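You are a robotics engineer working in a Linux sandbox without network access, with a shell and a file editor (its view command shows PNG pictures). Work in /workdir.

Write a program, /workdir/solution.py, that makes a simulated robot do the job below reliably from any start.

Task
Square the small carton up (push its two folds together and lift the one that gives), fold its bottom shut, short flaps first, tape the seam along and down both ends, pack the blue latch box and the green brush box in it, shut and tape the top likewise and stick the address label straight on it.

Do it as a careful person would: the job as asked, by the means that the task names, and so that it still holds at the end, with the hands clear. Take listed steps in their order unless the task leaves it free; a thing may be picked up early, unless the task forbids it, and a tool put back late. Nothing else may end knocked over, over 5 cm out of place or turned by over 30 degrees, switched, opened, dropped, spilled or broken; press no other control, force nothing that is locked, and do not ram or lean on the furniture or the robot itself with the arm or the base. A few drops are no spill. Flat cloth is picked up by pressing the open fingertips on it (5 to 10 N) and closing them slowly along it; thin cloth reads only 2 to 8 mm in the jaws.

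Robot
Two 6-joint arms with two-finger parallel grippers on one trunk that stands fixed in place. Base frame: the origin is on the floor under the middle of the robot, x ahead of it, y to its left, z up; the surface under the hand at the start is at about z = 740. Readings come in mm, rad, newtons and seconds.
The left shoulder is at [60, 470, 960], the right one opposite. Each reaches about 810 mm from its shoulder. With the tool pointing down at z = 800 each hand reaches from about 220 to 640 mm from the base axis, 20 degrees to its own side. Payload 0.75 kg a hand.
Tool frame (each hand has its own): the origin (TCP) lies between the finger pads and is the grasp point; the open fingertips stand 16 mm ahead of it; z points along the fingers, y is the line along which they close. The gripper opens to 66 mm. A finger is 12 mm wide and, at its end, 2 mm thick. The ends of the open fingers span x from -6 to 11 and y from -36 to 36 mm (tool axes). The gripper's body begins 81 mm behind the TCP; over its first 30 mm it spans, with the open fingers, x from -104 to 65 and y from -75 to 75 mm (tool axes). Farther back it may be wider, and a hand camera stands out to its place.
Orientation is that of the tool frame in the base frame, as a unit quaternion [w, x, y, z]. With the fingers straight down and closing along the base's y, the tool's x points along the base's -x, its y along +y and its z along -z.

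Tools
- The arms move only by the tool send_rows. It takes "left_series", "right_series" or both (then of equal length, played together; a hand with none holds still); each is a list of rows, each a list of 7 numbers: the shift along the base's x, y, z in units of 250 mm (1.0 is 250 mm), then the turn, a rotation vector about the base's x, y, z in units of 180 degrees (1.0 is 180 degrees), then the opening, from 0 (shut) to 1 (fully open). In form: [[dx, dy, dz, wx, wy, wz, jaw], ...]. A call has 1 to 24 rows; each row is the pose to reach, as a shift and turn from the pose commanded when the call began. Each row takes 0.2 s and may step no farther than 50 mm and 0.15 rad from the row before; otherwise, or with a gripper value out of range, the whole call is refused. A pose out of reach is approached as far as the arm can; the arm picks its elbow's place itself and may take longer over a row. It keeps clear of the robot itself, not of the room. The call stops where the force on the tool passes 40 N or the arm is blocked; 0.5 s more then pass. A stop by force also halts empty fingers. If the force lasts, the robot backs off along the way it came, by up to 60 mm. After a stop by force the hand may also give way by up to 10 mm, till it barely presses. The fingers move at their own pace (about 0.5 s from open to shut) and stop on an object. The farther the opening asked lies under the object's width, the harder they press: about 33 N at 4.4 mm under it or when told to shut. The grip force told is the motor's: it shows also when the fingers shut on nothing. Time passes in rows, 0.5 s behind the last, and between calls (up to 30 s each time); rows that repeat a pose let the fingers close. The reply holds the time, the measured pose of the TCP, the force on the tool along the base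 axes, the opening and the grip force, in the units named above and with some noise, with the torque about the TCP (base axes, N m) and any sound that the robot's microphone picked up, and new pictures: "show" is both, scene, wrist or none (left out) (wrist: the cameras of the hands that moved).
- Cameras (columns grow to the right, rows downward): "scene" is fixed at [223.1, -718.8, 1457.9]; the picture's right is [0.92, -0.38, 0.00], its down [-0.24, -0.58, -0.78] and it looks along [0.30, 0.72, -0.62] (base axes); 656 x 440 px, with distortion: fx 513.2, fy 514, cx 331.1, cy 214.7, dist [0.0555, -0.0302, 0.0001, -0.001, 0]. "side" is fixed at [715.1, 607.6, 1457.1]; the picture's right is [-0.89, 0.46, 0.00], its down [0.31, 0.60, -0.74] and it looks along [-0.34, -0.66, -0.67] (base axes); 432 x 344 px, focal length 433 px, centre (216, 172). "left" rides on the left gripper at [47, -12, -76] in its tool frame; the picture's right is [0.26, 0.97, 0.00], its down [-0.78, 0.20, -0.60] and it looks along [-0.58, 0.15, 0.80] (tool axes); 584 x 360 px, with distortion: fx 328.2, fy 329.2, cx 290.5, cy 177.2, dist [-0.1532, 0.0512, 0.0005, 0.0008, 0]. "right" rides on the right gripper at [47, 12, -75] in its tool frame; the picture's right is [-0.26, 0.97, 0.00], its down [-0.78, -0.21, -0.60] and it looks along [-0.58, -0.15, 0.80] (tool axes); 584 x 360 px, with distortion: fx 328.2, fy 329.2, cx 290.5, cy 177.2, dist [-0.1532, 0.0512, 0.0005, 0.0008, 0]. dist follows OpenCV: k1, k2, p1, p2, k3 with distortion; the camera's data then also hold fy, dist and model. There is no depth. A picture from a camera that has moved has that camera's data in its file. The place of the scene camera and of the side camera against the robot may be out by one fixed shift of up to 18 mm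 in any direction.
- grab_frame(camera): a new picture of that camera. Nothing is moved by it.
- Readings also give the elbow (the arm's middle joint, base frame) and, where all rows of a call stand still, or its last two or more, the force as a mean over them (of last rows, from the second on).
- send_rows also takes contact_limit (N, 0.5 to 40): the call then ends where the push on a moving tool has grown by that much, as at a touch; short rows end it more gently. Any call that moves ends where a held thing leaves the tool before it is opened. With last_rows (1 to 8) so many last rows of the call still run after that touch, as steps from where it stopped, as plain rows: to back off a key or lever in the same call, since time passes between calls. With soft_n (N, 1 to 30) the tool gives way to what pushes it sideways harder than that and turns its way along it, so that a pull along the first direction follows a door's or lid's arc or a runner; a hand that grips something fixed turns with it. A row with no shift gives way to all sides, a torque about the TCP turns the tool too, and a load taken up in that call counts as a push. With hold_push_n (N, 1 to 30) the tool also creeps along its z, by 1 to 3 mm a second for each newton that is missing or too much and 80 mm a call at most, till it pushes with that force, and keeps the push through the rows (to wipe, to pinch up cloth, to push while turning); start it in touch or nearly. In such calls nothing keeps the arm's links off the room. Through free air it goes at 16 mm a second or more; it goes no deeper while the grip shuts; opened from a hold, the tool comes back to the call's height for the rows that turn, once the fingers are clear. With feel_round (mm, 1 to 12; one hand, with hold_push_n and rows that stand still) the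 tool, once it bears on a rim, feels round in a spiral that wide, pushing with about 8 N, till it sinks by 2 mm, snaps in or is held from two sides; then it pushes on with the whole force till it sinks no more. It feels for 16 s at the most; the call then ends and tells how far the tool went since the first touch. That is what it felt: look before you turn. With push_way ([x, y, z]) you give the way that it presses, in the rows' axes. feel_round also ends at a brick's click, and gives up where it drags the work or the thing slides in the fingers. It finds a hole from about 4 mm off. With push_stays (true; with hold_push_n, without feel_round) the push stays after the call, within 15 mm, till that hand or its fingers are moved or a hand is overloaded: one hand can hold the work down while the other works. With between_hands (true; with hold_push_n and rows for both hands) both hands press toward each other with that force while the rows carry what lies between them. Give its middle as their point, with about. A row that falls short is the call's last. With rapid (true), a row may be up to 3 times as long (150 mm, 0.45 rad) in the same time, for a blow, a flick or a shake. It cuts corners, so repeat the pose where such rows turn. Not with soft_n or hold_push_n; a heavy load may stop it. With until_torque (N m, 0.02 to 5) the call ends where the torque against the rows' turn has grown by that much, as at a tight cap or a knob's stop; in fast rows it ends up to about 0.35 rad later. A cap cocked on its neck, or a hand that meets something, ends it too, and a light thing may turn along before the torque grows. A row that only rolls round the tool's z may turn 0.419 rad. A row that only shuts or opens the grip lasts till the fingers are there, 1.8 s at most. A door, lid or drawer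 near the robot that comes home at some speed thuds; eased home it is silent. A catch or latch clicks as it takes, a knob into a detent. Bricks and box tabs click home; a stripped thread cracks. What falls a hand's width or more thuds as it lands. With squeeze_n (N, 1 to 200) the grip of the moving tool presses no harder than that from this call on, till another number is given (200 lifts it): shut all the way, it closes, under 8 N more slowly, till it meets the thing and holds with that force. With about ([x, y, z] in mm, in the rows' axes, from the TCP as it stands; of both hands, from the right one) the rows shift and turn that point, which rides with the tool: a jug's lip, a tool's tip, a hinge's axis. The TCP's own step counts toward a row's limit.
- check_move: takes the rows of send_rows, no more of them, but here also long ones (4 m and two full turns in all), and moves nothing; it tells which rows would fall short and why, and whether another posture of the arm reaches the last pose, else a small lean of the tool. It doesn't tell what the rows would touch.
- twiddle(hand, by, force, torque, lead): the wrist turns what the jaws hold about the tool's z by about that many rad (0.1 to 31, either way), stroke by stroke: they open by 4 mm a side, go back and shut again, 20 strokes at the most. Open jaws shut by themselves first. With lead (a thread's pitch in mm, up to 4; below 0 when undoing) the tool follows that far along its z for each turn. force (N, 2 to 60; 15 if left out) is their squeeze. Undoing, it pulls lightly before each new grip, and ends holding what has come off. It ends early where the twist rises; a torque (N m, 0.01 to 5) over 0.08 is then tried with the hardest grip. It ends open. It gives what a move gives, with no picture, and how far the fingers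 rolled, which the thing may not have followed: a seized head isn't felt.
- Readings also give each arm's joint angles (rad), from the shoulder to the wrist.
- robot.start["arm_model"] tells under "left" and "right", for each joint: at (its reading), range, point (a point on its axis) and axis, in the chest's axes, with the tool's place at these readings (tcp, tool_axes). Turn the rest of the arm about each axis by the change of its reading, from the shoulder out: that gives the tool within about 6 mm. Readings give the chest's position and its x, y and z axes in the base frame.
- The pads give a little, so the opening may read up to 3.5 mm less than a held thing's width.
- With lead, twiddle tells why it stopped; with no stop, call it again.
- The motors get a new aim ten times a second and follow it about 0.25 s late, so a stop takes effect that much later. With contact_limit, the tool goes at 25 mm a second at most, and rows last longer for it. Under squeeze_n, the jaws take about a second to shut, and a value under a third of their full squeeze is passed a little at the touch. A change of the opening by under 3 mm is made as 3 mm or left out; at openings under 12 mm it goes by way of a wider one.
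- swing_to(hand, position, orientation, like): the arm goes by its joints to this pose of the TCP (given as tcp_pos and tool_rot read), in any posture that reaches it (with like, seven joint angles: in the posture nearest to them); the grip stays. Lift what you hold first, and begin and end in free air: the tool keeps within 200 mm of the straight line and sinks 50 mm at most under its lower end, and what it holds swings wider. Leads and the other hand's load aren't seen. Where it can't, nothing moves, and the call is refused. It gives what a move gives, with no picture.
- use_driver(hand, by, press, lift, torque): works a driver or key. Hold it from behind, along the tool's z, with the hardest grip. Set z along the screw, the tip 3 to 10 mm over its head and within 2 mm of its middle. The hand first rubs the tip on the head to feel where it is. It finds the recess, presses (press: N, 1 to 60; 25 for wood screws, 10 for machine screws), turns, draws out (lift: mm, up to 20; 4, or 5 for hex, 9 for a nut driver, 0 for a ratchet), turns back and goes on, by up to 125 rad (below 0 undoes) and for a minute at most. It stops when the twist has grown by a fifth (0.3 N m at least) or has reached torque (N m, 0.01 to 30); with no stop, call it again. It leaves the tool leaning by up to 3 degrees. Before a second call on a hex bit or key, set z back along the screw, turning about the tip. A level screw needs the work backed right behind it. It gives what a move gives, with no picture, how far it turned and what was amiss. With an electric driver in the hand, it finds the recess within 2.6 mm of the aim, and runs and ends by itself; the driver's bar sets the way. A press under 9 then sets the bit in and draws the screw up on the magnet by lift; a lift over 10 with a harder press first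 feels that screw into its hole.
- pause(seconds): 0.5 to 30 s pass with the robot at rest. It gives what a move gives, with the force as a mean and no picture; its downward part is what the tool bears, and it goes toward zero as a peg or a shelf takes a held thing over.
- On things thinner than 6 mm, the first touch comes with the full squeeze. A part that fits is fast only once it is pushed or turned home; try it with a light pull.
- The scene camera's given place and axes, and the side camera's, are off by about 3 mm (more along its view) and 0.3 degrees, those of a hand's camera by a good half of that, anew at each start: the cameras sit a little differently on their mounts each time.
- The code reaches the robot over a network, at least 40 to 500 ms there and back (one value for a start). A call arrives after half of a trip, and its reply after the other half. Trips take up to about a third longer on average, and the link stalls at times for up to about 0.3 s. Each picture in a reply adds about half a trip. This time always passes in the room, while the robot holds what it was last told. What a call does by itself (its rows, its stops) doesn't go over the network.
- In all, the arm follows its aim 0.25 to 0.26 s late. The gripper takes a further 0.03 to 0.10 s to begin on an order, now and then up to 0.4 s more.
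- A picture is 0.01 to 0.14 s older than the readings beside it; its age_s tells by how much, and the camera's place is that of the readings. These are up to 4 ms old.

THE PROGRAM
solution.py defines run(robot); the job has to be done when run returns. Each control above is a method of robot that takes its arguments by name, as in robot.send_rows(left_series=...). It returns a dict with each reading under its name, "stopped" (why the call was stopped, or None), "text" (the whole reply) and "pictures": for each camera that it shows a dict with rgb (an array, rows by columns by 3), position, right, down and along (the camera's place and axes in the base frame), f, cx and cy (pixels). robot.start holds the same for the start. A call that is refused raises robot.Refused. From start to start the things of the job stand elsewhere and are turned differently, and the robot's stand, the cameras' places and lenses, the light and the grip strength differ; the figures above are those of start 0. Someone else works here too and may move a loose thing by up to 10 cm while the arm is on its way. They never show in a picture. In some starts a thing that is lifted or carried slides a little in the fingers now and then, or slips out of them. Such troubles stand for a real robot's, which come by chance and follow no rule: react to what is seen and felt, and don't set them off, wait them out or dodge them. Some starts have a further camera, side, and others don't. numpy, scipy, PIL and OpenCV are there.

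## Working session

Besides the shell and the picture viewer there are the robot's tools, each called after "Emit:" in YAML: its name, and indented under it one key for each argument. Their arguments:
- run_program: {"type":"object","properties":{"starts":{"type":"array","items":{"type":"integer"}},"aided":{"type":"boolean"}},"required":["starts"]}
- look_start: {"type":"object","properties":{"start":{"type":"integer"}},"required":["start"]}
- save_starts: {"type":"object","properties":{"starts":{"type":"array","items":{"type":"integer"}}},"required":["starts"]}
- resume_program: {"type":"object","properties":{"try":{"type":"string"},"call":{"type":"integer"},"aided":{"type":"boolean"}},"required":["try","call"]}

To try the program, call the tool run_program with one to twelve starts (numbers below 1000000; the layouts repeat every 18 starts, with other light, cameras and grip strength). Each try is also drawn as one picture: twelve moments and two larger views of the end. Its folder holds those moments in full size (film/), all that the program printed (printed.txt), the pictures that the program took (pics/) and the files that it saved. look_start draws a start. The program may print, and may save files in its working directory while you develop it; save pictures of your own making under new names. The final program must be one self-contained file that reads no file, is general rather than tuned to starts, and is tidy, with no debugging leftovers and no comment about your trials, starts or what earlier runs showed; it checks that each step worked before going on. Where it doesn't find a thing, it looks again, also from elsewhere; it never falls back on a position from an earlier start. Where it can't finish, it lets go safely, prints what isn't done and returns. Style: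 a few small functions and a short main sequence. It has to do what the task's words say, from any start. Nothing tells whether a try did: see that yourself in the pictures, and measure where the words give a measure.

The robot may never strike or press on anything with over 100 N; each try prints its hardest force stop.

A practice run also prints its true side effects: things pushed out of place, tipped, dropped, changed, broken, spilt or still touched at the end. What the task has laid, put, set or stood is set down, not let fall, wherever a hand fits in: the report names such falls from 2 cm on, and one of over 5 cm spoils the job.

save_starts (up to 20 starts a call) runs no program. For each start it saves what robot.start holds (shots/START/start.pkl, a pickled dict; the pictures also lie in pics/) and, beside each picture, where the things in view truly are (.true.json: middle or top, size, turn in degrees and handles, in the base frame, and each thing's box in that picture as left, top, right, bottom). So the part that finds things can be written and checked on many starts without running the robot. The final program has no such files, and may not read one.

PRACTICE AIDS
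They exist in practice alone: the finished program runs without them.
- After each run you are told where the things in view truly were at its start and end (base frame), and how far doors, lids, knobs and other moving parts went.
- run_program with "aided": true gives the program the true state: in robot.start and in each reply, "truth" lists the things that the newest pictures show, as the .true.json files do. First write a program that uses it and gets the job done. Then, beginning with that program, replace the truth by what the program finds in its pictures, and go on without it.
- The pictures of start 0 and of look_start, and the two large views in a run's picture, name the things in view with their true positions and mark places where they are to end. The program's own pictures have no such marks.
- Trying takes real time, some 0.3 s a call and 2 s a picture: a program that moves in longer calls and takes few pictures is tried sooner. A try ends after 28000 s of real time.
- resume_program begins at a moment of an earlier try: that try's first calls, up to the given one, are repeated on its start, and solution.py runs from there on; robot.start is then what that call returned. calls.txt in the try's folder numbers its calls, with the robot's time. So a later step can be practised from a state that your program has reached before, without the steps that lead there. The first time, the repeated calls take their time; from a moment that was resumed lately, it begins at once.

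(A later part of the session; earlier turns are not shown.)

Emit:
run_program:
  starts: [19,20,21,22,24,25,27,28,30,32,33,34]
  aided: true

```text
start 19: the program ran to its end; ended at 965 s after 405 calls; force stops 1, the hardest at 44 N; side effects: none; picture: runs/053_start19/film.png
truly, at the start (base frame, mm): small carton middle [438.0, -84.0, 742.0], turned -119.0 degrees; blue latch box middle [360.0, 152.0, 760.0], turned 55.0 degrees; small carton inside top [399.0, -62.0, 818.0], turned -119.0 degrees; green brush box middle [539.0, 93.0, 756.0], turned 82.0 degrees; address label middle [484.0, 229.0, 815.0], turned -72.0 degrees; small carton front bottom flap middle [361.0, -41.0, 742.0], turned to 0.0 degrees (shut 90.0, open 0.0); small carton back bottom flap middle [288.0, -172.0, 751.0], turned to 0.0 degrees (shut 90.0, open 0.0); small carton left bottom flap middle [381.0, -12.0, 748.0], turned to 0.0 degrees (shut 90.0, open 0.0); small carton back wall middle [366.0, -215.0, 751.0], turned to 178.0 degrees (shut 90.0, open 0.0); small carton left wall middle [455.0, -53.0, 748.0], turned to 2.0 degrees (shut 90.0, open 0.0); label feeder middle [509.0, 237.0, 777.0], turned -72.0 degrees; small carton right bottom flap middle [275.0, -205.0, 744.0], turned to -0.0 degrees (shut 90.0, open 0.0); small carton right wall middle [349.0, -246.0, 744.0], turned to 2.0 degrees (shut 90.0, open 0.0); small carton front top flap middle [516.0, -127.0, 742.0], turned to 0.0 degrees (shut 90.0, open 0.0); small carton left top flap middle [530.0, -94.0, 748.0], turned to 0.0 degrees (shut 90.0, open 0.0); small carton back top flap middle [444.0, -258.0, 751.0], turned to 0.0 degrees (shut 90.0, open 0.0)
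truly, at the end (base frame, mm): small carton middle [279.0, -92.0, 792.0], turned 135.0 degrees; blue latch box middle [354.0, -14.0, 767.0], turned 43.0 degrees; small carton inside top [333.0, -38.0, 748.0], turned 135.0 degrees; green brush box middle [636.0, 329.0, 756.0], turned 60.0 degrees; address label middle [484.0, 229.0, 815.0], turned -72.0 degrees; small carton front top flap middle [264.0, -108.0, 874.0], turned to -35.6 degrees (shut 90.0, open 0.0); small carton left top flap middle [411.0, -114.0, 877.0], turned to 0.0 degrees (shut 90.0, open 0.0); yellow tape gun middle [461.0, -513.0, 769.0], turned -6.0 degrees; label feeder middle [509.0, 237.0, 777.0], turned -72.0 degrees; small carton left wall middle [411.0, -114.0, 792.0], turned to 87.4 degrees (shut 90.0, open 0.0); small carton right top flap middle [252.0, 43.0, 877.0], turned to -0.0 degrees (shut 90.0, open 0.0); small carton back top flap middle [398.0, 37.0, 874.0], turned to -34.9 degrees (shut 90.0, open 0.0); small carton left bottom flap middle [382.0, -89.0, 746.0], turned to 89.9 degrees (shut 90.0, open 0.0); small carton right wall middle [252.0, 43.0, 792.0], turned to 87.4 degrees (shut 90.0, open 0.0); small carton front bottom flap middle [306.0, -65.0, 742.0], turned to 90.3 degrees (shut 90.0, open 0.0); small carton back wall middle [383.0, 21.0, 792.0], turned to 92.6 degrees (shut 90.0, open 0.0)
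truly, parts that move: small carton front bottom flap turns from 90 (shut) to 0 (open) degrees: 0 at the start, -67.3 to 90.4 on the way, 90.3 at the end; small carton back bottom flap turns from 90 (shut) to 0 (open) degrees: 0 at the start, -68.7 to 90.4 on the way, 90 at the end; small carton left bottom flap turns from 90 (shut) to 0 (open) degrees: 0 at the start, 0 to 162.3 on the way, 89.9 at the end; small carton back wall turns from 90 (shut) to 0 (open) degrees: 178 at the start, 45 to 178 on the way, 92.6 at the end; small carton left wall turns from 90 (shut) to 0 (open) degrees: 2 at the start, 2 to 135 on the way, 87.4 at the end; small carton right bottom flap turns from 90 (shut) to 0 (open) degrees: -0 at the start, -4.7 to 160.3 on the way, 89.9 at the end; small carton right wall turns from 90 (shut) to 0 (open) degrees: 2 at the start, 2 to 135 on the way, 87.4 at the end; small carton front top flap turns from 90 (shut) to 0 (open) degrees: 0 at the start, -67.6 to 2.2 on the way, -35.6 at the end
solution.py:1704: UserWarning: Optimal rotation is not uniquely or poorly defined for the given sets of vectors.
  R = Rotation.align_vectors(P - P.mean(0), A - A.mean(0))[0].as_matrix()

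start 20: the program ran to its end; ended at 497 s after 181 calls; force stops 0; side effects: none; picture: runs/053_start20/film.png
truly, at the start (base frame, mm): small carton middle [437.0, -281.0, 742.0], turned -90.0 degrees; blue latch box middle [279.0, -82.0, 760.0], turned -36.0 degrees; small carton inside top [393.0, -281.0, 818.0], turned -90.0 degrees; green brush box middle [351.0, 115.0, 756.0], turned 119.0 degrees; address label middle [537.0, -43.0, 815.0], turned -59.0 degrees; small carton back bottom flap middle [349.0, -431.0, 751.0], turned to 0.0 degrees (shut 90.0, open 0.0); label feeder middle [559.0, -30.0, 777.0], turned -59.0 degrees; small carton back wall middle [438.0, -431.0, 751.0], turned to 178.0 degrees (shut 90.0, open 0.0); small carton front bottom flap middle [349.0, -281.0, 742.0], turned to 0.0 degrees (shut 90.0, open 0.0); small carton left bottom flap middle [352.0, -246.0, 748.0], turned to 0.0 degrees (shut 90.0, open 0.0); small carton left wall middle [437.0, -246.0, 748.0], turned to 2.0 degrees (shut 90.0, open 0.0); small carton back top flap middle [527.0, -430.0, 751.0], turned to 0.0 degrees (shut 90.0, open 0.0); small carton front top flap middle [526.0, -280.0, 742.0], turned to 0.0 degrees (shut 90.0, open 0.0); small carton left top flap middle [522.0, -245.0, 748.0], turned to 0.0 degrees (shut 90.0, open 0.0)
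truly, at the end (base frame, mm): small carton middle [372.0, -262.0, 742.0], turned -95.0 degrees; blue latch box middle [517.0, 125.0, 760.0], turned 0.0 degrees; small carton inside top [327.0, -258.0, 818.0], turned -95.0 degrees; green brush box middle [415.0, 185.0, 756.0], turned 90.0 degrees; address label middle [537.0, -43.0, 815.0], turned -59.0 degrees; small carton back bottom flap middle [270.0, -404.0, 751.0], turned to 0.0 degrees (shut 90.0, open 0.0); small carton back wall middle [358.0, -412.0, 751.0], turned to 178.0 degrees (shut 90.0, open 0.0); small carton back top flap middle [447.0, -419.0, 751.0], turned to 0.0 degrees (shut 90.0, open 0.0); small carton front bottom flap middle [283.0, -254.0, 742.0], turned to 0.1 degrees (shut 90.0, open 0.0); small carton left bottom flap middle [290.0, -220.0, 748.0], turned to 0.0 degrees (shut 90.0, open 0.0); small carton left wall middle [375.0, -227.0, 748.0], turned to 2.0 degrees (shut 90.0, open 0.0); small carton front top flap middle [460.0, -270.0, 742.0], turned to 0.1 degrees (shut 90.0, open 0.0); small carton left top flap middle [459.0, -235.0, 748.0], turned to 0.0 degrees (shut 90.0, open 0.0); yellow tape gun middle [482.0, -714.0, 769.0], turned 37.0 degrees
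truly, parts that move: small carton back bottom flap turns from 90 (shut) to 0 (open) degrees: 0 at the start, 0 to 0 on the way, 0 at the end; small carton back wall turns from 90 (shut) to 0 (open) degrees: 178 at the start, 178 to 178 on the way, 178 at the end; small carton front bottom flap turns from 90 (shut) to 0 (open) degrees: 0 at the start, 0 to 0.1 on the way, 0.1 at the end; small carton left bottom flap turns from 90 (shut) to 0 (open) degrees: 0 at the start, 0 to 0 on the way, 0 at the end; small carton left wall turns from 90 (shut) to 0 (open) degrees: 2 at the start, 2 to 2 on the way, 2 at the end; small carton back top flap turns from 90 (shut) to 0 (open) degrees: 0 at the start, 0 to 0 on the way, 0 at the end; small carton front top flap turns from 90 (shut) to 0 (open) degrees: 0 at the start, 0 to 0.1 on the way, 0.1 at the end; small carton left top flap turns from 90 (shut) to 0 (open) degrees: 0 at the start, 0 to 0 on the way, 0 at the end

start 21: the program ran to its end; ended at 583 s after 173 calls; force stops 0; side effects: blue latch box was let fall 3 cm into its place; picture: runs/053_start21/film.png
truly, at the start (base frame, mm): small carton middle [392.0, -154.0, 742.0], turned -72.0 degrees; blue latch box middle [308.0, 186.0, 760.0], turned 28.0 degrees; small carton inside top [350.0, -168.0, 818.0], turned -72.0 degrees; green brush box middle [290.0, 360.0, 756.0], turned -15.0 degrees; address label middle [469.0, 243.0, 815.0], turned -83.0 degrees; small carton left bottom flap middle [301.0, -148.0, 748.0], turned to 0.0 degrees (shut 90.0, open 0.0); small carton front bottom flap middle [308.0, -182.0, 742.0], turned to 0.0 degrees (shut 90.0, open 0.0); small carton left wall middle [381.0, -121.0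, 748.0], turned to 2.0 degrees (shut 90.0, open 0.0); label feeder middle [495.0, 246.0, 777.0], turned -83.0 degrees; small carton left top flap middle [462.0, -94.0, 748.0], turned to 0.0 degrees (shut 90.0, open 0.0); small carton front top flap middle [477.0, -126.0, 742.0], turned to 0.0 degrees (shut 90.0, open 0.0); small carton back bottom flap middle [355.0, -324.0, 751.0], turned to 0.0 degrees (shut 90.0, open 0.0); small carton back wall middle [440.0, -296.0, 751.0], turned to 178.0 degrees (shut 90.0, open 0.0); small carton back top flap middle [524.0, -268.0, 751.0], turned to 0.0 degrees (shut 90.0, open 0.0); carton leaflet middle [703.0, -119.0, 873.0], turned -95.0 degrees
truly, at the end (base frame, mm): small carton middle [392.0, -154.0, 742.0], turned -72.0 degrees; blue latch box middle [305.0, 193.0, 760.0], turned 31.0 degrees; small carton inside top [350.0, -168.0, 818.0], turned -72.0 degrees; green brush box middle [290.0, 360.0, 756.0], turned -15.0 degrees; address label middle [469.0, 243.0, 815.0], turned -83.0 degrees; small carton back bottom flap middle [355.0, -324.0, 751.0], turned to 0.0 degrees (shut 90.0, open 0.0); small carton back wall middle [440.0, -296.0, 751.0], turned to 178.0 degrees (shut 90.0, open 0.0); label feeder middle [495.0, 246.0, 777.0], turned -83.0 degrees; yellow tape gun middle [464.0, -497.0, 769.0], turned 3.0 degrees; small carton front bottom flap middle [308.0, -182.0, 742.0], turned to 0.0 degrees (shut 90.0, open 0.0); small carton left bottom flap middle [301.0, -148.0, 748.0], turned to 0.0 degrees (shut 90.0, open 0.0); small carton back top flap middle [524.0, -268.0, 751.0], turned to 0.0 degrees (shut 90.0, open 0.0); small carton left wall middle [381.0, -121.0, 748.0], turned to 2.0 degrees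 (shut 90.0, open 0.0); small carton front top flap middle [477.0, -126.0, 742.0], turned to 0.0 degrees (shut 90.0, open 0.0); small carton left top flap middle [462.0, -94.0, 748.0], turned to 0.0 degrees (shut 90.0, open 0.0)
truly, parts that move: small carton left bottom flap turns from 90 (shut) to 0 (open) degrees: 0 at the start, 0 to 0 on the way, 0 at the end; small carton front bottom flap turns from 90 (shut) to 0 (open) degrees: 0 at the start, 0 to 0 on the way, 0 at the end; small carton left wall turns from 90 (shut) to 0 (open) degrees: 2 at the start, 2 to 2 on the way, 2 at the end; small carton left top flap turns from 90 (shut) to 0 (open) degrees: 0 at the start, 0 to 0 on the way, 0 at the end; small carton front top flap turns from 90 (shut) to 0 (open) degrees: 0 at the start, 0 to 0 on the way, 0 at the end; small carton back bottom flap turns from 90 (shut) to 0 (open) degrees: 0 at the start, 0 to 0 on the way, 0 at the end; small carton back wall turns from 90 (shut) to 0 (open) degrees: 178 at the start, 178 to 178 on the way, 178 at the end; small carton back top flap turns from 90 (shut) to 0 (open) degrees: 0 at the start, 0 to 0 on the way, 0 at the end

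start 22: the program ran to its end; ended at 560 s after 200 calls; force stops 0; side effects: none; picture: runs/053_start22/film.png
truly, at the start (base frame, mm): blue latch box middle [407.0, -2.0, 760.0], turned 99.0 degrees; small carton inside top [512.0, -216.0, 818.0], turned -115.0 degrees; green brush box middle [372.0, 112.0, 756.0], turned 62.0 degrees; address label middle [562.0, 138.0, 815.0], turned -95.0 degrees; label feeder middle [588.0, 136.0, 777.0], turned -95.0 degrees; small carton front bottom flap middle [472.0, -197.0, 742.0], turned to 0.0 degrees (shut 90.0, open 0.0); small carton left bottom flap middle [490.0, -167.0, 748.0], turned to 0.0 degrees (shut 90.0, open 0.0); small carton back bottom flap middle [409.0, -333.0, 751.0], turned to 0.0 degrees (shut 90.0, open 0.0); small carton right bottom flap middle [398.0, -367.0, 744.0], turned to -0.0 degrees (shut 90.0, open 0.0); small carton left wall middle [567.0, -203.0, 748.0], turned to 2.0 degrees (shut 90.0, open 0.0); small carton back wall middle [490.0, -371.0, 751.0], turned to 178.0 degrees (shut 90.0, open 0.0); small carton right wall middle [475.0, -403.0, 744.0], turned to 2.0 degrees (shut 90.0, open 0.0)
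truly, at the end (base frame, mm): small carton middle [408.0, -130.0, 742.0], turned -115.0 degrees; blue latch box middle [506.0, 257.0, 760.0], turned 90.0 degrees; small carton inside top [367.0, -111.0, 818.0], turned -115.0 degrees; green brush box middle [384.0, 226.0, 756.0], turned 60.0 degrees; address label middle [562.0, 138.0, 815.0], turned -95.0 degrees; small carton right wall middle [329.0, -298.0, 744.0], turned to 2.0 degrees (shut 90.0, open 0.0); small carton back wall middle [344.0, -266.0, 751.0], turned to 178.0 degrees (shut 90.0, open 0.0); small carton right top flap middle [406.0, -334.0, 744.0], turned to -0.0 degrees (shut 90.0, open 0.0); small carton right bottom flap middle [252.0, -261.0, 744.0], turned to -0.0 degrees (shut 90.0, open 0.0); small carton back top flap middle [424.0, -304.0, 751.0], turned to 0.0 degrees (shut 90.0, open 0.0); small carton back bottom flap middle [263.0, -228.0, 751.0], turned to 0.0 degrees (shut 90.0, open 0.0); small carton front top flap middle [488.0, -168.0, 742.0], turned to 0.1 degrees (shut 90.0, open 0.0); small carton front bottom flap middle [327.0, -92.0, 742.0], turned to 0.0 degrees (shut 90.0, open 0.0); small carton left wall middle [423.0, -98.0, 748.0], turned to 2.0 degrees (shut 90.0, open 0.0); small carton left top flap middle [499.0, -135.0, 748.0], turned to 0.0 degrees (shut 90.0, open 0.0); small carton left bottom flap middle [346.0, -62.0, 748.0], turned to 0.0 degrees (shut 90.0, open 0.0)
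truly, parts that move: small carton front bottom flap turns from 90 (shut) to 0 (open) degrees: 0 at the start, 0 to 0 on the way, 0 at the end; small carton left bottom flap turns from 90 (shut) to 0 (open) degrees: 0 at the start, 0 to 0 on the way, 0 at the end; small carton back bottom flap turns from 90 (shut) to 0 (open) degrees: 0 at the start, 0 to 0 on the way, 0 at the end; small carton right bottom flap turns from 90 (shut) to 0 (open) degrees: -0 at the start, -0 to -0 on the way, -0 at the end; small carton left wall turns from 90 (shut) to 0 (open) degrees: 2 at the start, 2 to 2 on the way, 2 at the end; small carton back wall turns from 90 (shut) to 0 (open) degrees: 178 at the start, 178 to 178 on the way, 178 at the end; small carton right wall turns from 90 (shut) to 0 (open) degrees: 2 at the start, 2 to 2 on the way, 2 at the end; small carton right top flap turns from 90 (shut) to 0 (open) degrees: -0 at the start, -0 to -0 on the way, -0 at the end

start 24: the program ran to its end; ended at 527 s after 172 calls; force stops 1, the hardest at 46 N; side effects: none; picture: runs/053_start24/film.png
truly, at the start (base frame, mm): small carton middle [375.0, -117.0, 742.0], turned -64.0 degrees; blue latch box middle [442.0, 82.0, 760.0], turned -79.0 degrees; small carton inside top [334.0, -136.0, 818.0], turned -64.0 degrees; green brush box middle [310.0, 111.0, 756.0], turned 170.0 degrees; address label middle [581.0, 147.0, 815.0], turned -83.0 degrees; small carton left bottom flap middle [283.0, -122.0, 748.0], turned to 0.0 degrees (shut 90.0, open 0.0); small carton front bottom flap middle [295.0, -155.0, 742.0], turned to 0.0 degrees (shut 90.0, open 0.0); small carton left wall middle [359.0, -85.0, 748.0], turned to 2.0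 degrees (shut 90.0, open 0.0); small carton left top flap middle [436.0, -48.0, 748.0], turned to 0.0 degrees (shut 90.0, open 0.0); small carton back bottom flap middle [360.0, -290.0, 751.0], turned to 0.0 degrees (shut 90.0, open 0.0); small carton front top flap middle [454.0, -78.0, 742.0], turned to 0.0 degrees (shut 90.0, open 0.0); small carton back wall middle [440.0, -251.0, 751.0], turned to 178.0 degrees (shut 90.0, open 0.0); small carton back top flap middle [520.0, -212.0, 751.0], turned to 0.0 degrees (shut 90.0, open 0.0)
truly, at the end (base frame, mm): small carton middle [375.0, -117.0, 742.0], turned -64.0 degrees; blue latch box middle [440.0, 79.0, 760.0], turned -78.0 degrees; small carton inside top [334.0, -136.0, 818.0], turned -64.0 degrees; green brush box middle [390.0, 227.0, 756.0], turned -150.0 degrees; address label middle [651.0, 179.0, 815.0], turned -116.0 degrees; small carton back bottom flap middle [360.0, -290.0, 751.0], turned to 0.0 degrees (shut 90.0, open 0.0); small carton back wall middle [440.0, -251.0, 751.0], turned to 178.0 degrees (shut 90.0, open 0.0); yellow tape gun middle [462.0, -552.0, 769.0], turned 18.0 degrees; small carton front bottom flap middle [295.0, -155.0, 742.0], turned to 0.0 degrees (shut 90.0, open 0.0); small carton left bottom flap middle [283.0, -122.0, 748.0], turned to 0.0 degrees (shut 90.0, open 0.0); small carton back top flap middle [520.0, -212.0, 751.0], turned to 0.0 degrees (shut 90.0, open 0.0); small carton left wall middle [359.0, -85.0, 748.0], turned to 2.0 degrees (shut 90.0, open 0.0); small carton front top flap middle [454.0, -78.0, 742.0], turned to 0.0 degrees (shut 90.0, open 0.0); small carton left top flap middle [436.0, -48.0, 748.0], turned to 0.0 degrees (shut 90.0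, open 0.0)
truly, parts that move: small carton left bottom flap turns from 90 (shut) to 0 (open) degrees: 0 at the start, 0 to 0 on the way, 0 at the end; small carton front bottom flap turns from 90 (shut) to 0 (open) degrees: 0 at the start, 0 to 0 on the way, 0 at the end; small carton left wall turns from 90 (shut) to 0 (open) degrees: 2 at the start, 2 to 2 on the way, 2 at the end; small carton left top flap turns from 90 (shut) to 0 (open) degrees: 0 at the start, 0 to 0 on the way, 0 at the end; small carton back bottom flap turns from 90 (shut) to 0 (open) degrees: 0 at the start, 0 to 0 on the way, 0 at the end; small carton front top flap turns from 90 (shut) to 0 (open) degrees: 0 at the start, 0 to 0 on the way, 0 at the end; small carton back wall turns from 90 (shut) to 0 (open) degrees: 178 at the start, 178 to 178 on the way, 178 at the end; small carton back top flap turns from 90 (shut) to 0 (open) degrees: 0 at the start, 0 to 0 on the way, 0 at the end

start 25: the program ran to its end; ended at 537 s after 198 calls; force stops 1, the hardest at 40 N; side effects: none; picture: runs/053_start25/film.png
truly, at the start (base frame, mm): small carton middle [344.0, -228.0, 742.0], turned -85.0 degrees; blue latch box middle [321.0, -30.0, 760.0], turned 138.0 degrees; small carton inside top [300.0, -232.0, 818.0], turned -85.0 degrees; green brush box middle [317.0, 107.0, 756.0], turned 147.0 degrees; address label middle [446.0, 72.0, 815.0], turned -103.0 degrees; small carton back top flap middle [445.0, -370.0, 751.0], turned to 0.0 degrees (shut 90.0, open 0.0); small carton back wall middle [356.0, -377.0, 751.0], turned to 178.0 degrees (shut 90.0, open 0.0); small carton right wall middle [359.0, -413.0, 744.0], turned to 2.0 degrees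 (shut 90.0, open 0.0); small carton front top flap middle [433.0, -221.0, 742.0], turned to 0.0 degrees (shut 90.0, open 0.0); small carton back bottom flap middle [268.0, -385.0, 751.0], turned to 0.0 degrees (shut 90.0, open 0.0); small carton left top flap middle [426.0, -186.0, 748.0], turned to 0.0 degrees (shut 90.0, open 0.0); label feeder middle [472.0, 67.0, 777.0], turned -103.0 degrees; small carton left wall middle [341.0, -193.0, 748.0], turned to 2.0 degrees (shut 90.0, open 0.0); small carton right bottom flap middle [274.0, -419.0, 744.0], turned to -0.0 degrees (shut 90.0, open 0.0); yellow tape gun middle [404.0, -572.0, 769.0], turned 28.0 degrees; small carton front bottom flap middle [256.0, -235.0, 742.0], turned to 0.0 degrees (shut 90.0, open 0.0)
truly, at the end (base frame, mm): small carton middle [433.0, -234.0, 742.0], turned -89.0 degrees; blue latch box middle [361.0, 181.0, 760.0], turned 150.0 degrees; small carton inside top [388.0, -234.0, 818.0], turned -89.0 degrees; green brush box middle [257.0, 154.0, 756.0], turned 150.0 degrees; address label middle [446.0, 72.0, 815.0], turned -103.0 degrees; small carton back bottom flap middle [349.0, -300.0, 898.0], turned to -27.5 degrees (shut 90.0, open 0.0); small carton back wall middle [434.0, -299.0, 881.0], turned to 115.8 degrees (shut 90.0, open 0.0); small carton right bottom flap middle [350.0, -379.0, 810.0], turned to -0.0 degrees (shut 90.0, open 0.0); small carton right wall middle [435.0, -378.0, 810.0], turned to 64.2 degrees (shut 90.0, open 0.0); small carton back top flap middle [523.0, -297.0, 881.0], turned to -0.7 degrees (shut 90.0, open 0.0); small carton right top flap middle [520.0, -375.0, 811.0], turned to 1.4 degrees (shut 90.0, open 0.0); small carton left bottom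 flap middle [346.0, -156.0, 812.0], turned to -0.1 degrees (shut 90.0, open 0.0); small carton front bottom flap middle [344.0, -235.0, 742.0], turned to 1.1 degrees (shut 90.0, open 0.0); small carton left wall middle [431.0, -154.0, 812.0], turned to 64.2 degrees (shut 90.0, open 0.0); yellow tape gun middle [408.0, -581.0, 769.0], turned 22.0 degrees; small carton left top flap middle [516.0, -153.0, 812.0], turned to 0.0 degrees (shut 90.0, open 0.0)
truly, parts that move: small carton back top flap turns from 90 (shut) to 0 (open) degrees: 0 at the start, -1.1 to 0 on the way, -0.7 at the end; small carton back wall turns from 90 (shut) to 0 (open) degrees: 178 at the start, 45 to 178 on the way, 115.8 at the end; small carton right wall turns from 90 (shut) to 0 (open) degrees: 2 at the start, 2 to 135 on the way, 64.2 at the end; small carton front top flap turns from 90 (shut) to 0 (open) degrees: 0 at the start, 0 to 4.5 on the way, 0.8 at the end; small carton back bottom flap turns from 90 (shut) to 0 (open) degrees: 0 at the start, -66.3 to 0 on the way, -27.5 at the end; small carton left top flap turns from 90 (shut) to 0 (open) degrees: 0 at the start, 0 to 0 on the way, 0 at the end; small carton left wall turns from 90 (shut) to 0 (open) degrees: 2 at the start, 2 to 135 on the way, 64.2 at the end; small carton right bottom flap turns from 90 (shut) to 0 (open) degrees: -0 at the start, -0 to -0 on the way, -0 at the end

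start 27: the program ran to its end; ended at 1093 s after 420 calls; force stops 0; side effects: none; picture: runs/053_start27/film.png
truly, at the start (base frame, mm): blue latch box middle [340.0, -35.0, 760.0], turned -87.0 degrees; small carton inside top [500.0, -158.0, 818.0], turned -91.0 degrees; green brush box middle [430.0, 59.0, 756.0], turned 145.0 degrees; address label middle [579.0, 115.0, 815.0], turned -65.0 degrees; label feeder middle [603.0, 126.0, 777.0], turned -65.0 degrees; small carton left bottom flap middle [461.0, -122.0, 748.0], turned to 0.0 degrees (shut 90.0, open 0.0); small carton front bottom flap middle [456.0, -157.0, 742.0], turned to 0.0 degrees (shut 90.0, open 0.0); small carton back bottom flap middle [453.0, -307.0, 751.0], turned to 0.0 degrees (shut 90.0, open 0.0); small carton left wall middle [546.0, -124.0, 748.0], turned to 2.0 degrees (shut 90.0, open 0.0); small carton back wall middle [542.0, -309.0, 751.0], turned to 178.0 degrees (shut 90.0, open 0.0)
truly, at the end (base frame, mm): small carton middle [297.0, -96.0, 792.0], turned 136.0 degrees; blue latch box middle [372.0, -19.0, 767.0], turned -135.0 degrees; small carton inside top [351.0, -41.0, 748.0], turned 136.0 degrees; green brush box middle [452.0, 197.0, 756.0], turned 149.0 degrees; address label middle [579.0, 115.0, 815.0], turned -65.0 degrees; small carton front top flap middle [282.0, -113.0, 874.0], turned to -36.0 degrees (shut 90.0, open 0.0); small carton left top flap middle [429.0, -117.0, 877.0], turned to 0.0 degrees (shut 90.0, open 0.0); small carton right top flap middle [268.0, 39.0, 877.0], turned to -0.0 degrees (shut 90.0, open 0.0); small carton left wall middle [429.0, -117.0, 792.0], turned to 87.6 degrees (shut 90.0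, open 0.0); yellow tape gun middle [502.0, -551.0, 769.0], turned -7.0 degrees; small carton back top flap middle [415.0, 34.0, 874.0], turned to -35.6 degrees (shut 90.0, open 0.0); small carton left bottom flap middle [401.0, -91.0, 746.0], turned to 90.0 degrees (shut 90.0, open 0.0); small carton right wall middle [268.0, 39.0, 792.0], turned to 87.6 degrees (shut 90.0, open 0.0); small carton front bottom flap middle [324.0, -69.0, 742.0], turned to 90.3 degrees (shut 90.0, open 0.0); small carton back wall middle [400.0, 18.0, 792.0], turned to 92.4 degrees (shut 90.0, open 0.0); small carton right bottom flap middle [297.0, 13.0, 746.0], turned to 90.0 degrees (shut 90.0, open 0.0)
truly, parts that move: small carton left bottom flap turns from 90 (shut) to 0 (open) degrees: 0 at the start, 0 to 164.1 on the way, 90 at the end; small carton front bottom flap turns from 90 (shut) to 0 (open) degrees: 0 at the start, -66.5 to 90.5 on the way, 90.3 at the end; small carton back bottom flap turns from 90 (shut) to 0 (open) degrees: 0 at the start, -68.5 to 90.4 on the way, 90 at the end; small carton left wall turns from 90 (shut) to 0 (open) degrees: 2 at the start, 2 to 135 on the way, 87.6 at the end; small carton back wall turns from 90 (shut) to 0 (open) degrees: 178 at the start, 45 to 178 on the way, 92.4 at the end; small carton back top flap turns from 90 (shut) to 0 (open) degrees: 0 at the start, -67.2 to 2.1 on the way, -35.6 at the end; small carton right bottom flap turns from 90 (shut) to 0 (open) degrees: -0 at the start, -4.5 to 161.8 on the way, 90 at the end; small carton right top flap turns from 90 (shut) to 0 (open) degrees: -0 at the start, -0 to -0 on the way, -0 at the end
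solution.py:1704: UserWarning: Optimal rotation is not uniquely or poorly defined for the given sets of vectors.
  R = Rotation.align_vectors(P - P.mean(0), A - A.mean(0))[0].as_matrix()

start 28: the program ran to its end; ended at 1261 s after 474 calls; force stops 0; side effects: none; picture: runs/053_start28/film.png
truly, at the start (base frame, mm): small carton middle [513.0, -249.0, 742.0], turned -102.0 degrees; blue latch box middle [389.0, -13.0, 760.0], turned -90.0 degrees; small carton inside top [469.0, -239.0, 818.0], turned -102.0 degrees; green brush box middle [334.0, 149.0, 756.0], turned -67.0 degrees; address label middle [535.0, 50.0, 815.0], turned -120.0 degrees; small carton back bottom flap middle [394.0, -376.0, 751.0], turned to 0.0 degrees (shut 90.0, open 0.0); small carton front bottom flap middle [426.0, -230.0, 742.0], turned to 0.0 degrees (shut 90.0, open 0.0); small carton left bottom flap middle [437.0, -196.0, 748.0], turned to 0.0 degrees (shut 90.0, open 0.0); small carton back wall middle [481.0, -395.0, 751.0], turned to 178.0 degrees (shut 90.0, open 0.0); small carton left wall middle [520.0, -214.0, 748.0], turned to 2.0 degrees (shut 90.0, open 0.0); small carton right bottom flap middle [390.0, -411.0, 744.0], turned to -0.0 degrees (shut 90.0, open 0.0); small carton right wall middle [473.0, -430.0, 744.0], turned to 2.0 degrees (shut 90.0, open 0.0); small carton back top flap middle [568.0, -414.0, 751.0], turned to 0.0 degrees (shut 90.0, open 0.0); small carton front top flap middle [599.0, -267.0, 742.0], turned to 0.0 degrees (shut 90.0, open 0.0); small carton left top flap middle [603.0, -232.0, 748.0], turned to 0.0 degrees (shut 90.0, open 0.0); label feeder middle [558.0, 37.0, 777.0], turned -120.0 degrees
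truly, at the end (base frame, mm): small carton middle [279.0, -77.0, 792.0], turned 135.0 degrees; blue latch box middle [355.0, -1.0, 767.0], turned -133.0 degrees; small carton inside top [333.0, -23.0, 748.0], turned 135.0 degrees; green brush box middle [335.0, 214.0, 756.0], turned -61.0 degrees; address label middle [535.0, 50.0, 815.0], turned -120.0 degrees; small carton front top flap middle [264.0, -93.0, 874.0], turned to -35.5 degrees (shut 90.0, open 0.0); small carton left top flap middle [411.0, -99.0, 877.0], turned to -0.0 degrees (shut 90.0, open 0.0); small carton right top flap middle [252.0, 58.0, 877.0], turned to -0.0 degrees (shut 90.0, open 0.0); small carton back top flap middle [399.0, 52.0, 874.0], turned to -35.9 degrees (shut 90.0, open 0.0); small carton left wall middle [411.0, -99.0, 792.0], turned to 87.9 degrees (shut 90.0, open 0.0); small carton right wall middle [252.0, 58.0, 792.0], turned to 87.9 degrees (shut 90.0, open 0.0); small carton left bottom flap middle [383.0, -73.0, 746.0], turned to 89.9 degrees (shut 90.0, open 0.0); small carton back wall middle [384.0, 36.0, 792.0], turned to 92.1 degrees (shut 90.0, open 0.0); small carton front bottom flap middle [306.0, -50.0, 742.0], turned to 90.2 degrees (shut 90.0, open 0.0); small carton right bottom flap middle [280.0, 32.0, 746.0], turned to 89.9 degrees (shut 90.0, open 0.0)
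truly, parts that move: small carton back bottom flap turns from 90 (shut) to 0 (open) degrees: 0 at the start, -67.6 to 90.4 on the way, 90 at the end; small carton front bottom flap turns from 90 (shut) to 0 (open) degrees: 0 at the start, -67.2 to 90.4 on the way, 90.2 at the end; small carton left bottom flap turns from 90 (shut) to 0 (open) degrees: 0 at the start, 0 to 162.6 on the way, 89.9 at the end; small carton back wall turns from 90 (shut) to 0 (open) degrees: 178 at the start, 45 to 178 on the way, 92.1 at the end; small carton left wall turns from 90 (shut) to 0 (open) degrees: 2 at the start, 2 to 135 on the way, 87.9 at the end; small carton right bottom flap turns from 90 (shut) to 0 (open) degrees: -0 at the start, -4.7 to 159.4 on the way, 89.9 at the end; small carton right wall turns from 90 (shut) to 0 (open) degrees: 2 at the start, 2 to 135 on the way, 87.9 at the end; small carton back top flap turns from 90 (shut) to 0 (open) degrees: 0 at the start, -67.5 to 2.5 on the way, -35.9 at the end

start 30: the program ran to its end; ended at 1403 s after 512 calls; force stops 0; side effects: none; picture: runs/053_start30/film.png
truly, at the start (base frame, mm): small carton middle [417.0, -164.0, 742.0], turned -89.0 degrees; blue latch box middle [308.0, 44.0, 760.0], turned 72.0 degrees; small carton inside top [373.0, -165.0, 818.0], turned -89.0 degrees; green brush box middle [350.0, 192.0, 756.0], turned -92.0 degrees; address label middle [544.0, 39.0, 815.0], turned -84.0 degrees; small carton left wall middle [417.0, -129.0, 748.0], turned to 2.0 degrees (shut 90.0, open 0.0); small carton left bottom flap middle [332.0, -131.0, 748.0], turned to 0.0 degrees (shut 90.0, open 0.0); small carton front bottom flap middle [329.0, -167.0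, 742.0], turned to 0.0 degrees (shut 90.0, open 0.0); small carton back wall middle [421.0, -314.0, 751.0], turned to 178.0 degrees (shut 90.0, open 0.0); small carton back bottom flap middle [332.0, -316.0, 751.0], turned to 0.0 degrees (shut 90.0, open 0.0); small carton left top flap middle [502.0, -127.0, 748.0], turned to 0.0 degrees (shut 90.0, open 0.0); small carton front top flap middle [506.0, -162.0, 742.0], turned to 0.0 degrees (shut 90.0, open 0.0); small carton right wall middle [422.0, -349.0, 744.0], turned to 2.0 degrees (shut 90.0, open 0.0); small carton right bottom flap middle [337.0, -351.0, 744.0], turned to -0.0 degrees (shut 90.0, open 0.0); small carton back top flap middle [510.0, -312.0, 751.0], turned to 0.0 degrees (shut 90.0, open 0.0); small carton right top flap middle [507.0, -347.0, 744.0], turned to -0.0 degrees (shut 90.0, open 0.0)
truly, at the end (base frame, mm): small carton middle [382.0, 3.0, 866.0], turned 133.0 degrees; blue latch box middle [274.0, 219.0, 760.0], turned 92.0 degrees; small carton inside top [326.0, -50.0, 911.0], turned 133.0 degrees; green brush box middle [392.0, 221.0, 756.0], turned -90.0 degrees; address label middle [544.0, 39.0, 815.0], turned -84.0 degrees; small carton left bottom flap middle [376.0, -100.0, 910.0], turned to 94.7 degrees (shut 90.0, open 0.0); small carton left wall middle [401.0, -129.0, 866.0], turned to 87.4 degrees (shut 90.0, open 0.0); small carton back wall middle [266.0, -98.0, 866.0], turned to 92.6 degrees (shut 90.0, open 0.0); small carton back bottom flap middle [293.0, -72.0, 917.0], turned to 90.2 degrees (shut 90.0, open 0.0); yellow tape gun middle [441.0, -554.0, 769.0], turned 10.0 degrees; small carton left top flap middle [400.0, -129.0, 782.0], turned to 0.7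 degrees (shut 90.0, open 0.0); small carton front bottom flap middle [354.0, -23.0, 917.0], turned to 90.4 degrees (shut 90.0, open 0.0); small carton back top flap middle [266.0, -97.0, 778.0], turned to 1.4 degrees (shut 90.0, open 0.0); small carton right wall middle [247.0, 34.0, 866.0], turned to 87.4 degrees (shut 90.0, open 0.0); small carton right bottom flap middle [272.0, 5.0, 911.0], turned to 93.1 degrees (shut 90.0, open 0.0); small carton right top flap middle [247.0, 34.0, 782.0], turned to 0.0 degrees (shut 90.0, open 0.0)
truly, parts that move: small carton left wall turns from 90 (shut) to 0 (open) degrees: 2 at the start, 2 to 135 on the way, 87.4 at the end; small carton left bottom flap turns from 90 (shut) to 0 (open) degrees: 0 at the start, 0 to 163.9 on the way, 94.7 at the end; small carton front bottom flap turns from 90 (shut) to 0 (open) degrees: 0 at the start, -66.7 to 90.8 on the way, 90.4 at the end; small carton back wall turns from 90 (shut) to 0 (open) degrees: 178 at the start, 45 to 178 on the way, 92.6 at the end; small carton back bottom flap turns from 90 (shut) to 0 (open) degrees: 0 at the start, -68.9 to 90.4 on the way, 90.2 at the end; small carton left top flap turns from 90 (shut) to 0 (open) degrees: 0 at the start, 0 to 1.4 on the way, 0.7 at the end; small carton front top flap turns from 90 (shut) to 0 (open) degrees: 0 at the start, -1.5 to 3.3 on the way, 1.7 at the end; small carton right wall turns from 90 (shut) to 0 (open) degrees: 2 at the start, 2 to 135 on the way, 87.4 at the end

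start 32: the program ran to its end; ended at 1401 s after 509 calls; force stops 1, the hardest at 40 N; side effects: none; picture: runs/053_start32/film.png
truly, at the start (base frame, mm): small carton middle [407.0, -192.0, 742.0], turned -63.0 degrees; blue latch box middle [315.0, 27.0, 760.0], turned -166.0 degrees; small carton inside top [367.0, -213.0, 818.0], turned -63.0 degrees; green brush box middle [440.0, 23.0, 756.0], turned -16.0 degrees; address label middle [573.0, 47.0, 815.0], turned -113.0 degrees; small carton back wall middle [475.0, -325.0, 751.0], turned to 178.0 degrees (shut 90.0, open 0.0); small carton back bottom flap middle [396.0, -366.0, 751.0], turned to 0.0 degrees (shut 90.0, open 0.0); small carton right bottom flap middle [416.0, -396.0, 744.0], turned to -0.0 degrees (shut 90.0, open 0.0); small carton right wall middle [492.0, -357.0, 744.0], turned to 2.0 degrees (shut 90.0, open 0.0); small carton back top flap middle [554.0, -285.0, 751.0], turned to 0.0 degrees (shut 90.0, open 0.0); small carton right top flap middle [567.0, -318.0, 744.0], turned to -0.0 degrees (shut 90.0, open 0.0); small carton front bottom flap middle [328.0, -233.0, 742.0], turned to 0.0 degrees (shut 90.0, open 0.0); small carton left bottom flap middle [315.0, -200.0, 748.0], turned to 0.0 degrees (shut 90.0, open 0.0); small carton left wall middle [391.0, -161.0, 748.0], turned to 2.0 degrees (shut 90.0, open 0.0); yellow tape gun middle [520.0, -548.0, 769.0], turned 21.0 degrees; small carton front top flap middle [486.0, -151.0, 742.0], turned to 0.0 degrees (shut 90.0, open 0.0)
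truly, at the end (base frame, mm): small carton middle [301.0, -93.0, 793.0], turned 136.0 degrees; blue latch box middle [374.0, -12.0, 768.0], turned -135.0 degrees; small carton inside top [354.0, -39.0, 748.0], turned 136.0 degrees; green brush box middle [573.0, 215.0, 756.0], turned 0.0 degrees; address label middle [573.0, 47.0, 815.0], turned -113.0 degrees; small carton front top flap middle [285.0, -109.0, 874.0], turned to -36.2 degrees (shut 90.0, open 0.0); small carton left top flap middle [432.0, -114.0, 878.0], turned to 0.0 degrees (shut 90.0, open 0.0); small carton left wall middle [432.0, -114.0, 793.0], turned to 87.4 degrees (shut 90.0, open 0.0); small carton right top flap middle [272.0, 42.0, 878.0], turned to -0.0 degrees (shut 90.0, open 0.0); yellow tape gun middle [535.0, -549.0, 769.0], turned 20.0 degrees; small carton back top flap middle [419.0, 37.0, 874.0], turned to -34.8 degrees (shut 90.0, open 0.0); small carton left bottom flap middle [404.0, -89.0, 746.0], turned to 90.0 degrees (shut 90.0, open 0.0); small carton right wall middle [272.0, 42.0, 793.0], turned to 87.4 degrees (shut 90.0, open 0.0); small carton front bottom flap middle [327.0, -66.0, 742.0], turned to 90.3 degrees (shut 90.0, open 0.0); small carton back wall middle [404.0, 21.0, 792.0], turned to 92.6 degrees (shut 90.0, open 0.0); small carton right bottom flap middle [300.0, 16.0, 746.0], turned to 90.5 degrees (shut 90.0, open 0.0)
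truly, parts that move: small carton back wall turns from 90 (shut) to 0 (open) degrees: 178 at the start, 45 to 178 on the way, 92.6 at the end; small carton back bottom flap turns from 90 (shut) to 0 (open) degrees: 0 at the start, -67 to 90.5 on the way, 89.8 at the end; small carton right bottom flap turns from 90 (shut) to 0 (open) degrees: -0 at the start, -4.1 to 165.5 on the way, 90.5 at the end; small carton right wall turns from 90 (shut) to 0 (open) degrees: 2 at the start, 2 to 135 on the way, 87.4 at the end; small carton back top flap turns from 90 (shut) to 0 (open) degrees: 0 at the start, -65.2 to 5 on the way, -34.8 at the end; small carton right top flap turns from 90 (shut) to 0 (open) degrees: -0 at the start, -0 to -0 on the way, -0 at the end; small carton front bottom flap turns from 90 (shut) to 0 (open) degrees: 0 at the start, -68.1 to 90.6 on the way, 90.3 at the end; small carton left bottom flap turns from 90 (shut) to 0 (open) degrees: 0 at the start, 0 to 167.3 on the way, 90 at the end

start 33: the program ran to its end; ended at 1027 s after 414 calls; force stops 0; side effects: none; picture: runs/053_start33/film.png
truly, at the start (base frame, mm): small carton middle [445.0, -55.0, 742.0], turned -90.0 degrees; blue latch box middle [333.0, 174.0, 760.0], turned 91.0 degrees; small carton inside top [400.0, -55.0, 818.0], turned -90.0 degrees; green brush box middle [441.0, 223.0, 756.0], turned -109.0 degrees; address label middle [550.0, 220.0, 815.0], turned -90.0 degrees; label feeder middle [576.0, 220.0, 777.0], turned -90.0 degrees; small carton left bottom flap middle [360.0, -20.0, 748.0], turned to 0.0 degrees (shut 90.0, open 0.0); small carton front bottom flap middle [356.0, -55.0, 742.0], turned to 0.0 degrees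 (shut 90.0, open 0.0); small carton left wall middle [445.0, -20.0, 748.0], turned to 2.0 degrees (shut 90.0, open 0.0); small carton back bottom flap middle [356.0, -205.0, 751.0], turned to 0.0 degrees (shut 90.0, open 0.0); small carton right bottom flap middle [360.0, -240.0, 744.0], turned to -0.0 degrees (shut 90.0, open 0.0); small carton left top flap middle [530.0, -20.0, 748.0], turned to 0.0 degrees (shut 90.0, open 0.0); small carton back wall middle [445.0, -205.0, 751.0], turned to 178.0 degrees (shut 90.0, open 0.0); small carton right wall middle [445.0, -240.0, 744.0], turned to 2.0 degrees (shut 90.0, open 0.0); small carton front top flap middle [534.0, -55.0, 742.0], turned to 0.0 degrees (shut 90.0, open 0.0); small carton back top flap middle [534.0, -205.0, 751.0], turned to 0.0 degrees (shut 90.0, open 0.0)
truly, at the end (base frame, mm): small carton middle [296.0, -90.0, 792.0], turned 136.0 degrees; blue latch box middle [368.0, -10.0, 767.0], turned -134.0 degrees; small carton inside top [349.0, -35.0, 748.0], turned 136.0 degrees; green brush box middle [417.0, 246.0, 756.0], turned -119.0 degrees; address label middle [550.0, 220.0, 815.0], turned -90.0 degrees; small carton front top flap middle [281.0, -107.0, 874.0], turned to -36.2 degrees (shut 90.0, open 0.0); small carton left top flap middle [428.0, -110.0, 877.0], turned to 0.0 degrees (shut 90.0, open 0.0); yellow tape gun middle [466.0, -475.0, 769.0], turned 10.0 degrees; small carton right top flap middle [266.0, 45.0, 877.0], turned to 0.0 degrees (shut 90.0, open 0.0); small carton left wall middle [428.0, -110.0, 792.0], turned to 87.4 degrees (shut 90.0, open 0.0); small carton back top flap middle [413.0, 41.0, 874.0], turned to -35.6 degrees (shut 90.0, open 0.0); small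 carton right wall middle [266.0, 45.0, 792.0], turned to 87.4 degrees (shut 90.0, open 0.0); label feeder middle [576.0, 220.0, 777.0], turned -90.0 degrees; small carton left bottom flap middle [399.0, -85.0, 746.0], turned to 90.0 degrees (shut 90.0, open 0.0); small carton front bottom flap middle [323.0, -63.0, 742.0], turned to 90.3 degrees (shut 90.0, open 0.0); small carton back wall middle [398.0, 25.0, 792.0], turned to 92.6 degrees (shut 90.0, open 0.0)
truly, parts that move: small carton left bottom flap turns from 90 (shut) to 0 (open) degrees: 0 at the start, 0 to 165.8 on the way, 90 at the end; small carton front bottom flap turns from 90 (shut) to 0 (open) degrees: 0 at the start, -67.4 to 90.5 on the way, 90.3 at the end; small carton left wall turns from 90 (shut) to 0 (open) degrees: 2 at the start, 2 to 135 on the way, 87.4 at the end; small carton back bottom flap turns from 90 (shut) to 0 (open) degrees: 0 at the start, -68.3 to 90.4 on the way, 90 at the end; small carton right bottom flap turns from 90 (shut) to 0 (open) degrees: -0 at the start, -4.5 to 162.8 on the way, 90 at the end; small carton left top flap turns from 90 (shut) to 0 (open) degrees: 0 at the start, 0 to 0 on the way, 0 at the end; small carton back wall turns from 90 (shut) to 0 (open) degrees: 178 at the start, 45 to 178 on the way, 92.6 at the end; small carton right wall turns from 90 (shut) to 0 (open) degrees: 2 at the start, 2 to 135 on the way, 87.4 at the end

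start 34: the program ran to its end; ended at 673 s after 265 calls; force stops 0; side effects: none; picture: runs/053_start34/film.png
truly, at the start (base frame, mm): small carton middle [359.0, -152.0, 742.0], turned -93.0 degrees; blue latch box middle [374.0, 44.0, 760.0], turned -78.0 degrees; small carton inside top [314.0, -149.0, 818.0], turned -93.0 degrees; green brush box middle [449.0, 236.0, 756.0], turned 169.0 degrees; address label middle [546.0, 125.0, 815.0], turned -80.0 degrees; label feeder middle [572.0, 130.0, 777.0], turned -80.0 degrees; small carton left bottom flap middle [276.0, -112.0, 748.0], turned to 0.0 degrees (shut 90.0, open 0.0); small carton front bottom flap middle [270.0, -147.0, 742.0], turned to 0.0 degrees (shut 90.0, open 0.0); small carton left wall middle [360.0, -117.0, 748.0], turned to 2.0 degrees (shut 90.0, open 0.0); small carton left top flap middle [445.0, -121.0, 748.0], turned to 0.0 degrees (shut 90.0, open 0.0); small carton back bottom flap middle [262.0, -297.0, 751.0], turned to 0.0 degrees (shut 90.0, open 0.0); small carton front top flap middle [447.0, -156.0, 742.0], turned to 0.0 degrees (shut 90.0, open 0.0); small carton back wall middle [351.0, -301.0, 751.0], turned to 178.0 degrees (shut 90.0, open 0.0); small carton right bottom flap middle [264.0, -332.0, 744.0], turned to -0.0 degrees (shut 90.0, open 0.0); small carton right wall middle [349.0, -337.0, 744.0], turned to 2.0 degrees (shut 90.0, open 0.0); small carton back top flap middle [439.0, -306.0, 751.0], turned to 0.0 degrees (shut 90.0, open 0.0)
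truly, at the end (base frame, mm): small carton middle [425.0, -53.0, 866.0], turned 138.0 degrees; blue latch box middle [350.0, 229.0, 760.0], turned -60.0 degrees; small carton inside top [373.0, -110.0, 911.0], turned 138.0 degrees; green brush box middle [449.0, 236.0, 756.0], turned 169.0 degrees; address label middle [546.0, 125.0, 815.0], turned -80.0 degrees; small carton back bottom flap middle [336.0, -140.0, 941.0], turned to 51.2 degrees (shut 90.0, open 0.0); small carton back wall middle [316.0, -162.0, 866.0], turned to 92.6 degrees (shut 90.0, open 0.0); small carton left bottom flap middle [426.0, -156.0, 910.0], turned to 95.0 degrees (shut 90.0, open 0.0); small carton left wall middle [453.0, -183.0, 866.0], turned to 87.4 degrees (shut 90.0, open 0.0); small carton back top flap middle [317.0, -162.0, 778.0], turned to 1.6 degrees (shut 90.0, open 0.0); small carton front bottom flap middle [405.0, -75.0, 941.0], turned to 50.6 degrees (shut 90.0, open 0.0); small carton right bottom flap middle [315.0, -59.0, 909.0], turned to 95.6 degrees (shut 90.0, open 0.0); small carton left top flap middle [453.0, -183.0, 782.0], turned to -0.3 degrees (shut 90.0, open 0.0); small carton right wall middle [288.0, -33.0, 866.0], turned to 87.4 degrees (shut 90.0, open 0.0); yellow tape gun middle [643.0, -424.0, 789.0], turned 131.0 degrees; small carton right top flap middle [288.0, -33.0, 782.0], turned to -0.0 degrees (shut 90.0, open 0.0)
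truly, parts that move: small carton left bottom flap turns from 90 (shut) to 0 (open) degrees: 0 at the start, 0 to 163.6 on the way, 95 at the end; small carton front bottom flap turns from 90 (shut) to 0 (open) degrees: 0 at the start, -67.3 to 90.4 on the way, 50.6 at the end; small carton left wall turns from 90 (shut) to 0 (open) degrees: 2 at the start, 2 to 135 on the way, 87.4 at the end; small carton left top flap turns from 90 (shut) to 0 (open) degrees: 0 at the start, -0.3 to 0 on the way, -0.3 at the end; small carton back bottom flap turns from 90 (shut) to 0 (open) degrees: 0 at the start, -68.3 to 90.5 on the way, 51.2 at the end; small carton front top flap turns from 90 (shut) to 0 (open) degrees: 0 at the start, -0.9 to 1.6 on the way, 0.7 at the end; small carton back wall turns from 90 (shut) to 0 (open) degrees: 178 at the start, 45 to 178 on the way, 92.6 at the end; small carton right bottom flap turns from 90 (shut) to 0 (open) degrees: -0 at the start, -4.4 to 165.5 on the way, 95.6 at the end
```

```bash
cd /workdir; for s in 19 20 21 22 24 25 27 28 30 32 33 34; do echo "--- $s (layout $((s%18)))"; grep -E "FAILED|STOP|Error|snap" runs/053_start$s/log.txt | grep -v "held thing left the tool; the commanded pose is now the$" | cut -c1-130 | uniq | head -14; done
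```

```text
--- 19 (layout 1)
  #109 STOP row 7 (right hand): the force on the tool passed its limit at 44 N (the reading
  #194 STOP row 4 (left hand): the held thing left the tool; the commanded pose is now the 
  #270 heard: snap
FAILED pack the blue box : the blue box does not lie in its place in the carton
FAILED pack the blue box : the blue box is not to be seen as it should be
--- 20 (layout 2)
FAILED square the carton up : an arm does not get where it is sent
FAILED square the carton up : the carton is not to be seen as it should be
--- 21 (layout 3)
FAILED find the things : the blue box is not to be seen as it should be
  #140 STOP row 6 (left hand): the held thing left the tool; the commanded pose is now the 
FAILED make room : the blue box has slipped out of the left hand
FAILED make room : the blue box is not to be seen as it should be
--- 22 (layout 4)
  #85 STOP row 7 (left hand): the held thing left the tool; the commanded pose is now the 
FAILED make room : the blue box has slipped out of the left hand
FAILED square the carton up : the carton is not to be seen as it should be
--- 24 (layout 6)
  #94 STOP row 7 (left hand): the force on the tool passed its limit at 46 N (the readings
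FAILED make room : the blue box has not got to its place
--- 25 (layout 7)
  #153 STOP row 13 (right hand): the arm was blocked; the commanded pose is now the measure
  #154 STOP row 12 (right hand): the arm was blocked; the commanded pose is now the measure
  #159 STOP row 11 (right hand): the force on the tool passed its limit at 40 N (the readin
FAILED stand it on its head : an arm is blocked
FAILED stand it on its head : the flap is not in the fingers
--- 27 (layout 9)
  #199 STOP row 2 (left hand): the held thing left the tool; the commanded pose is now the 
  #286 heard: snap
FAILED pack the blue box : the blue box does not lie in its place in the carton
FAILED pack the blue box : the blue box is not to be seen as it should be
--- 28 (layout 10)
FAILED make room : the green box has not got to its place
  #189 STOP row 12 (right hand): the arm was blocked; the commanded pose is now the measure
  #190 STOP row 9 (right hand): the arm was blocked; the commanded pose is now the measured
  #250 STOP row 2 (left hand): the held thing left the tool; the commanded pose is now the 
  #327 heard: snap
  #415 STOP row 7 (left hand): the held thing left the tool; the commanded pose is now the 
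FAILED pack the blue box : the blue box has slipped out of the left hand
FAILED pack the blue box : the blue box does not lie in its place in the carton
FAILED pack the blue box : the blue box is not to be seen as it should be
--- 30 (layout 12)
  #275 heard: snap
FAILED tape the bottom : the tape is not cut
  #396 heard: snap
FAILED tape the bottom : the tape does not run along the seam and down both ends
FAILED tape the bottom : the tape is not cut
  #503 heard: snap
--- 32 (layout 14)
  #122 STOP row 5 (left hand): the force on the tool passed its limit at 40 N (the readings
FAILED tape the bottom : the tape does not stick
  #365 heard: snap
FAILED pack the blue box : the blue box does not lie in its place in the carton
FAILED pack the blue box : the blue box is not to be seen as it should be
--- 33 (layout 15)
  #203 STOP row 3 (left hand): the held thing left the tool; the commanded pose is now the 
  #279 heard: snap
FAILED pack the blue box : the blue box does not lie in its place in the carton
FAILED pack the blue box : the blue box is not to be seen as it should be
--- 34 (layout 16)
  #174 STOP row 2 (left hand): the held thing left the tool; the commanded pose is now the 
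FAILED tape the bottom : the tape gun has slipped out of the right hand
FAILED tape the bottom : the tape gun is not to be seen as it should be
```

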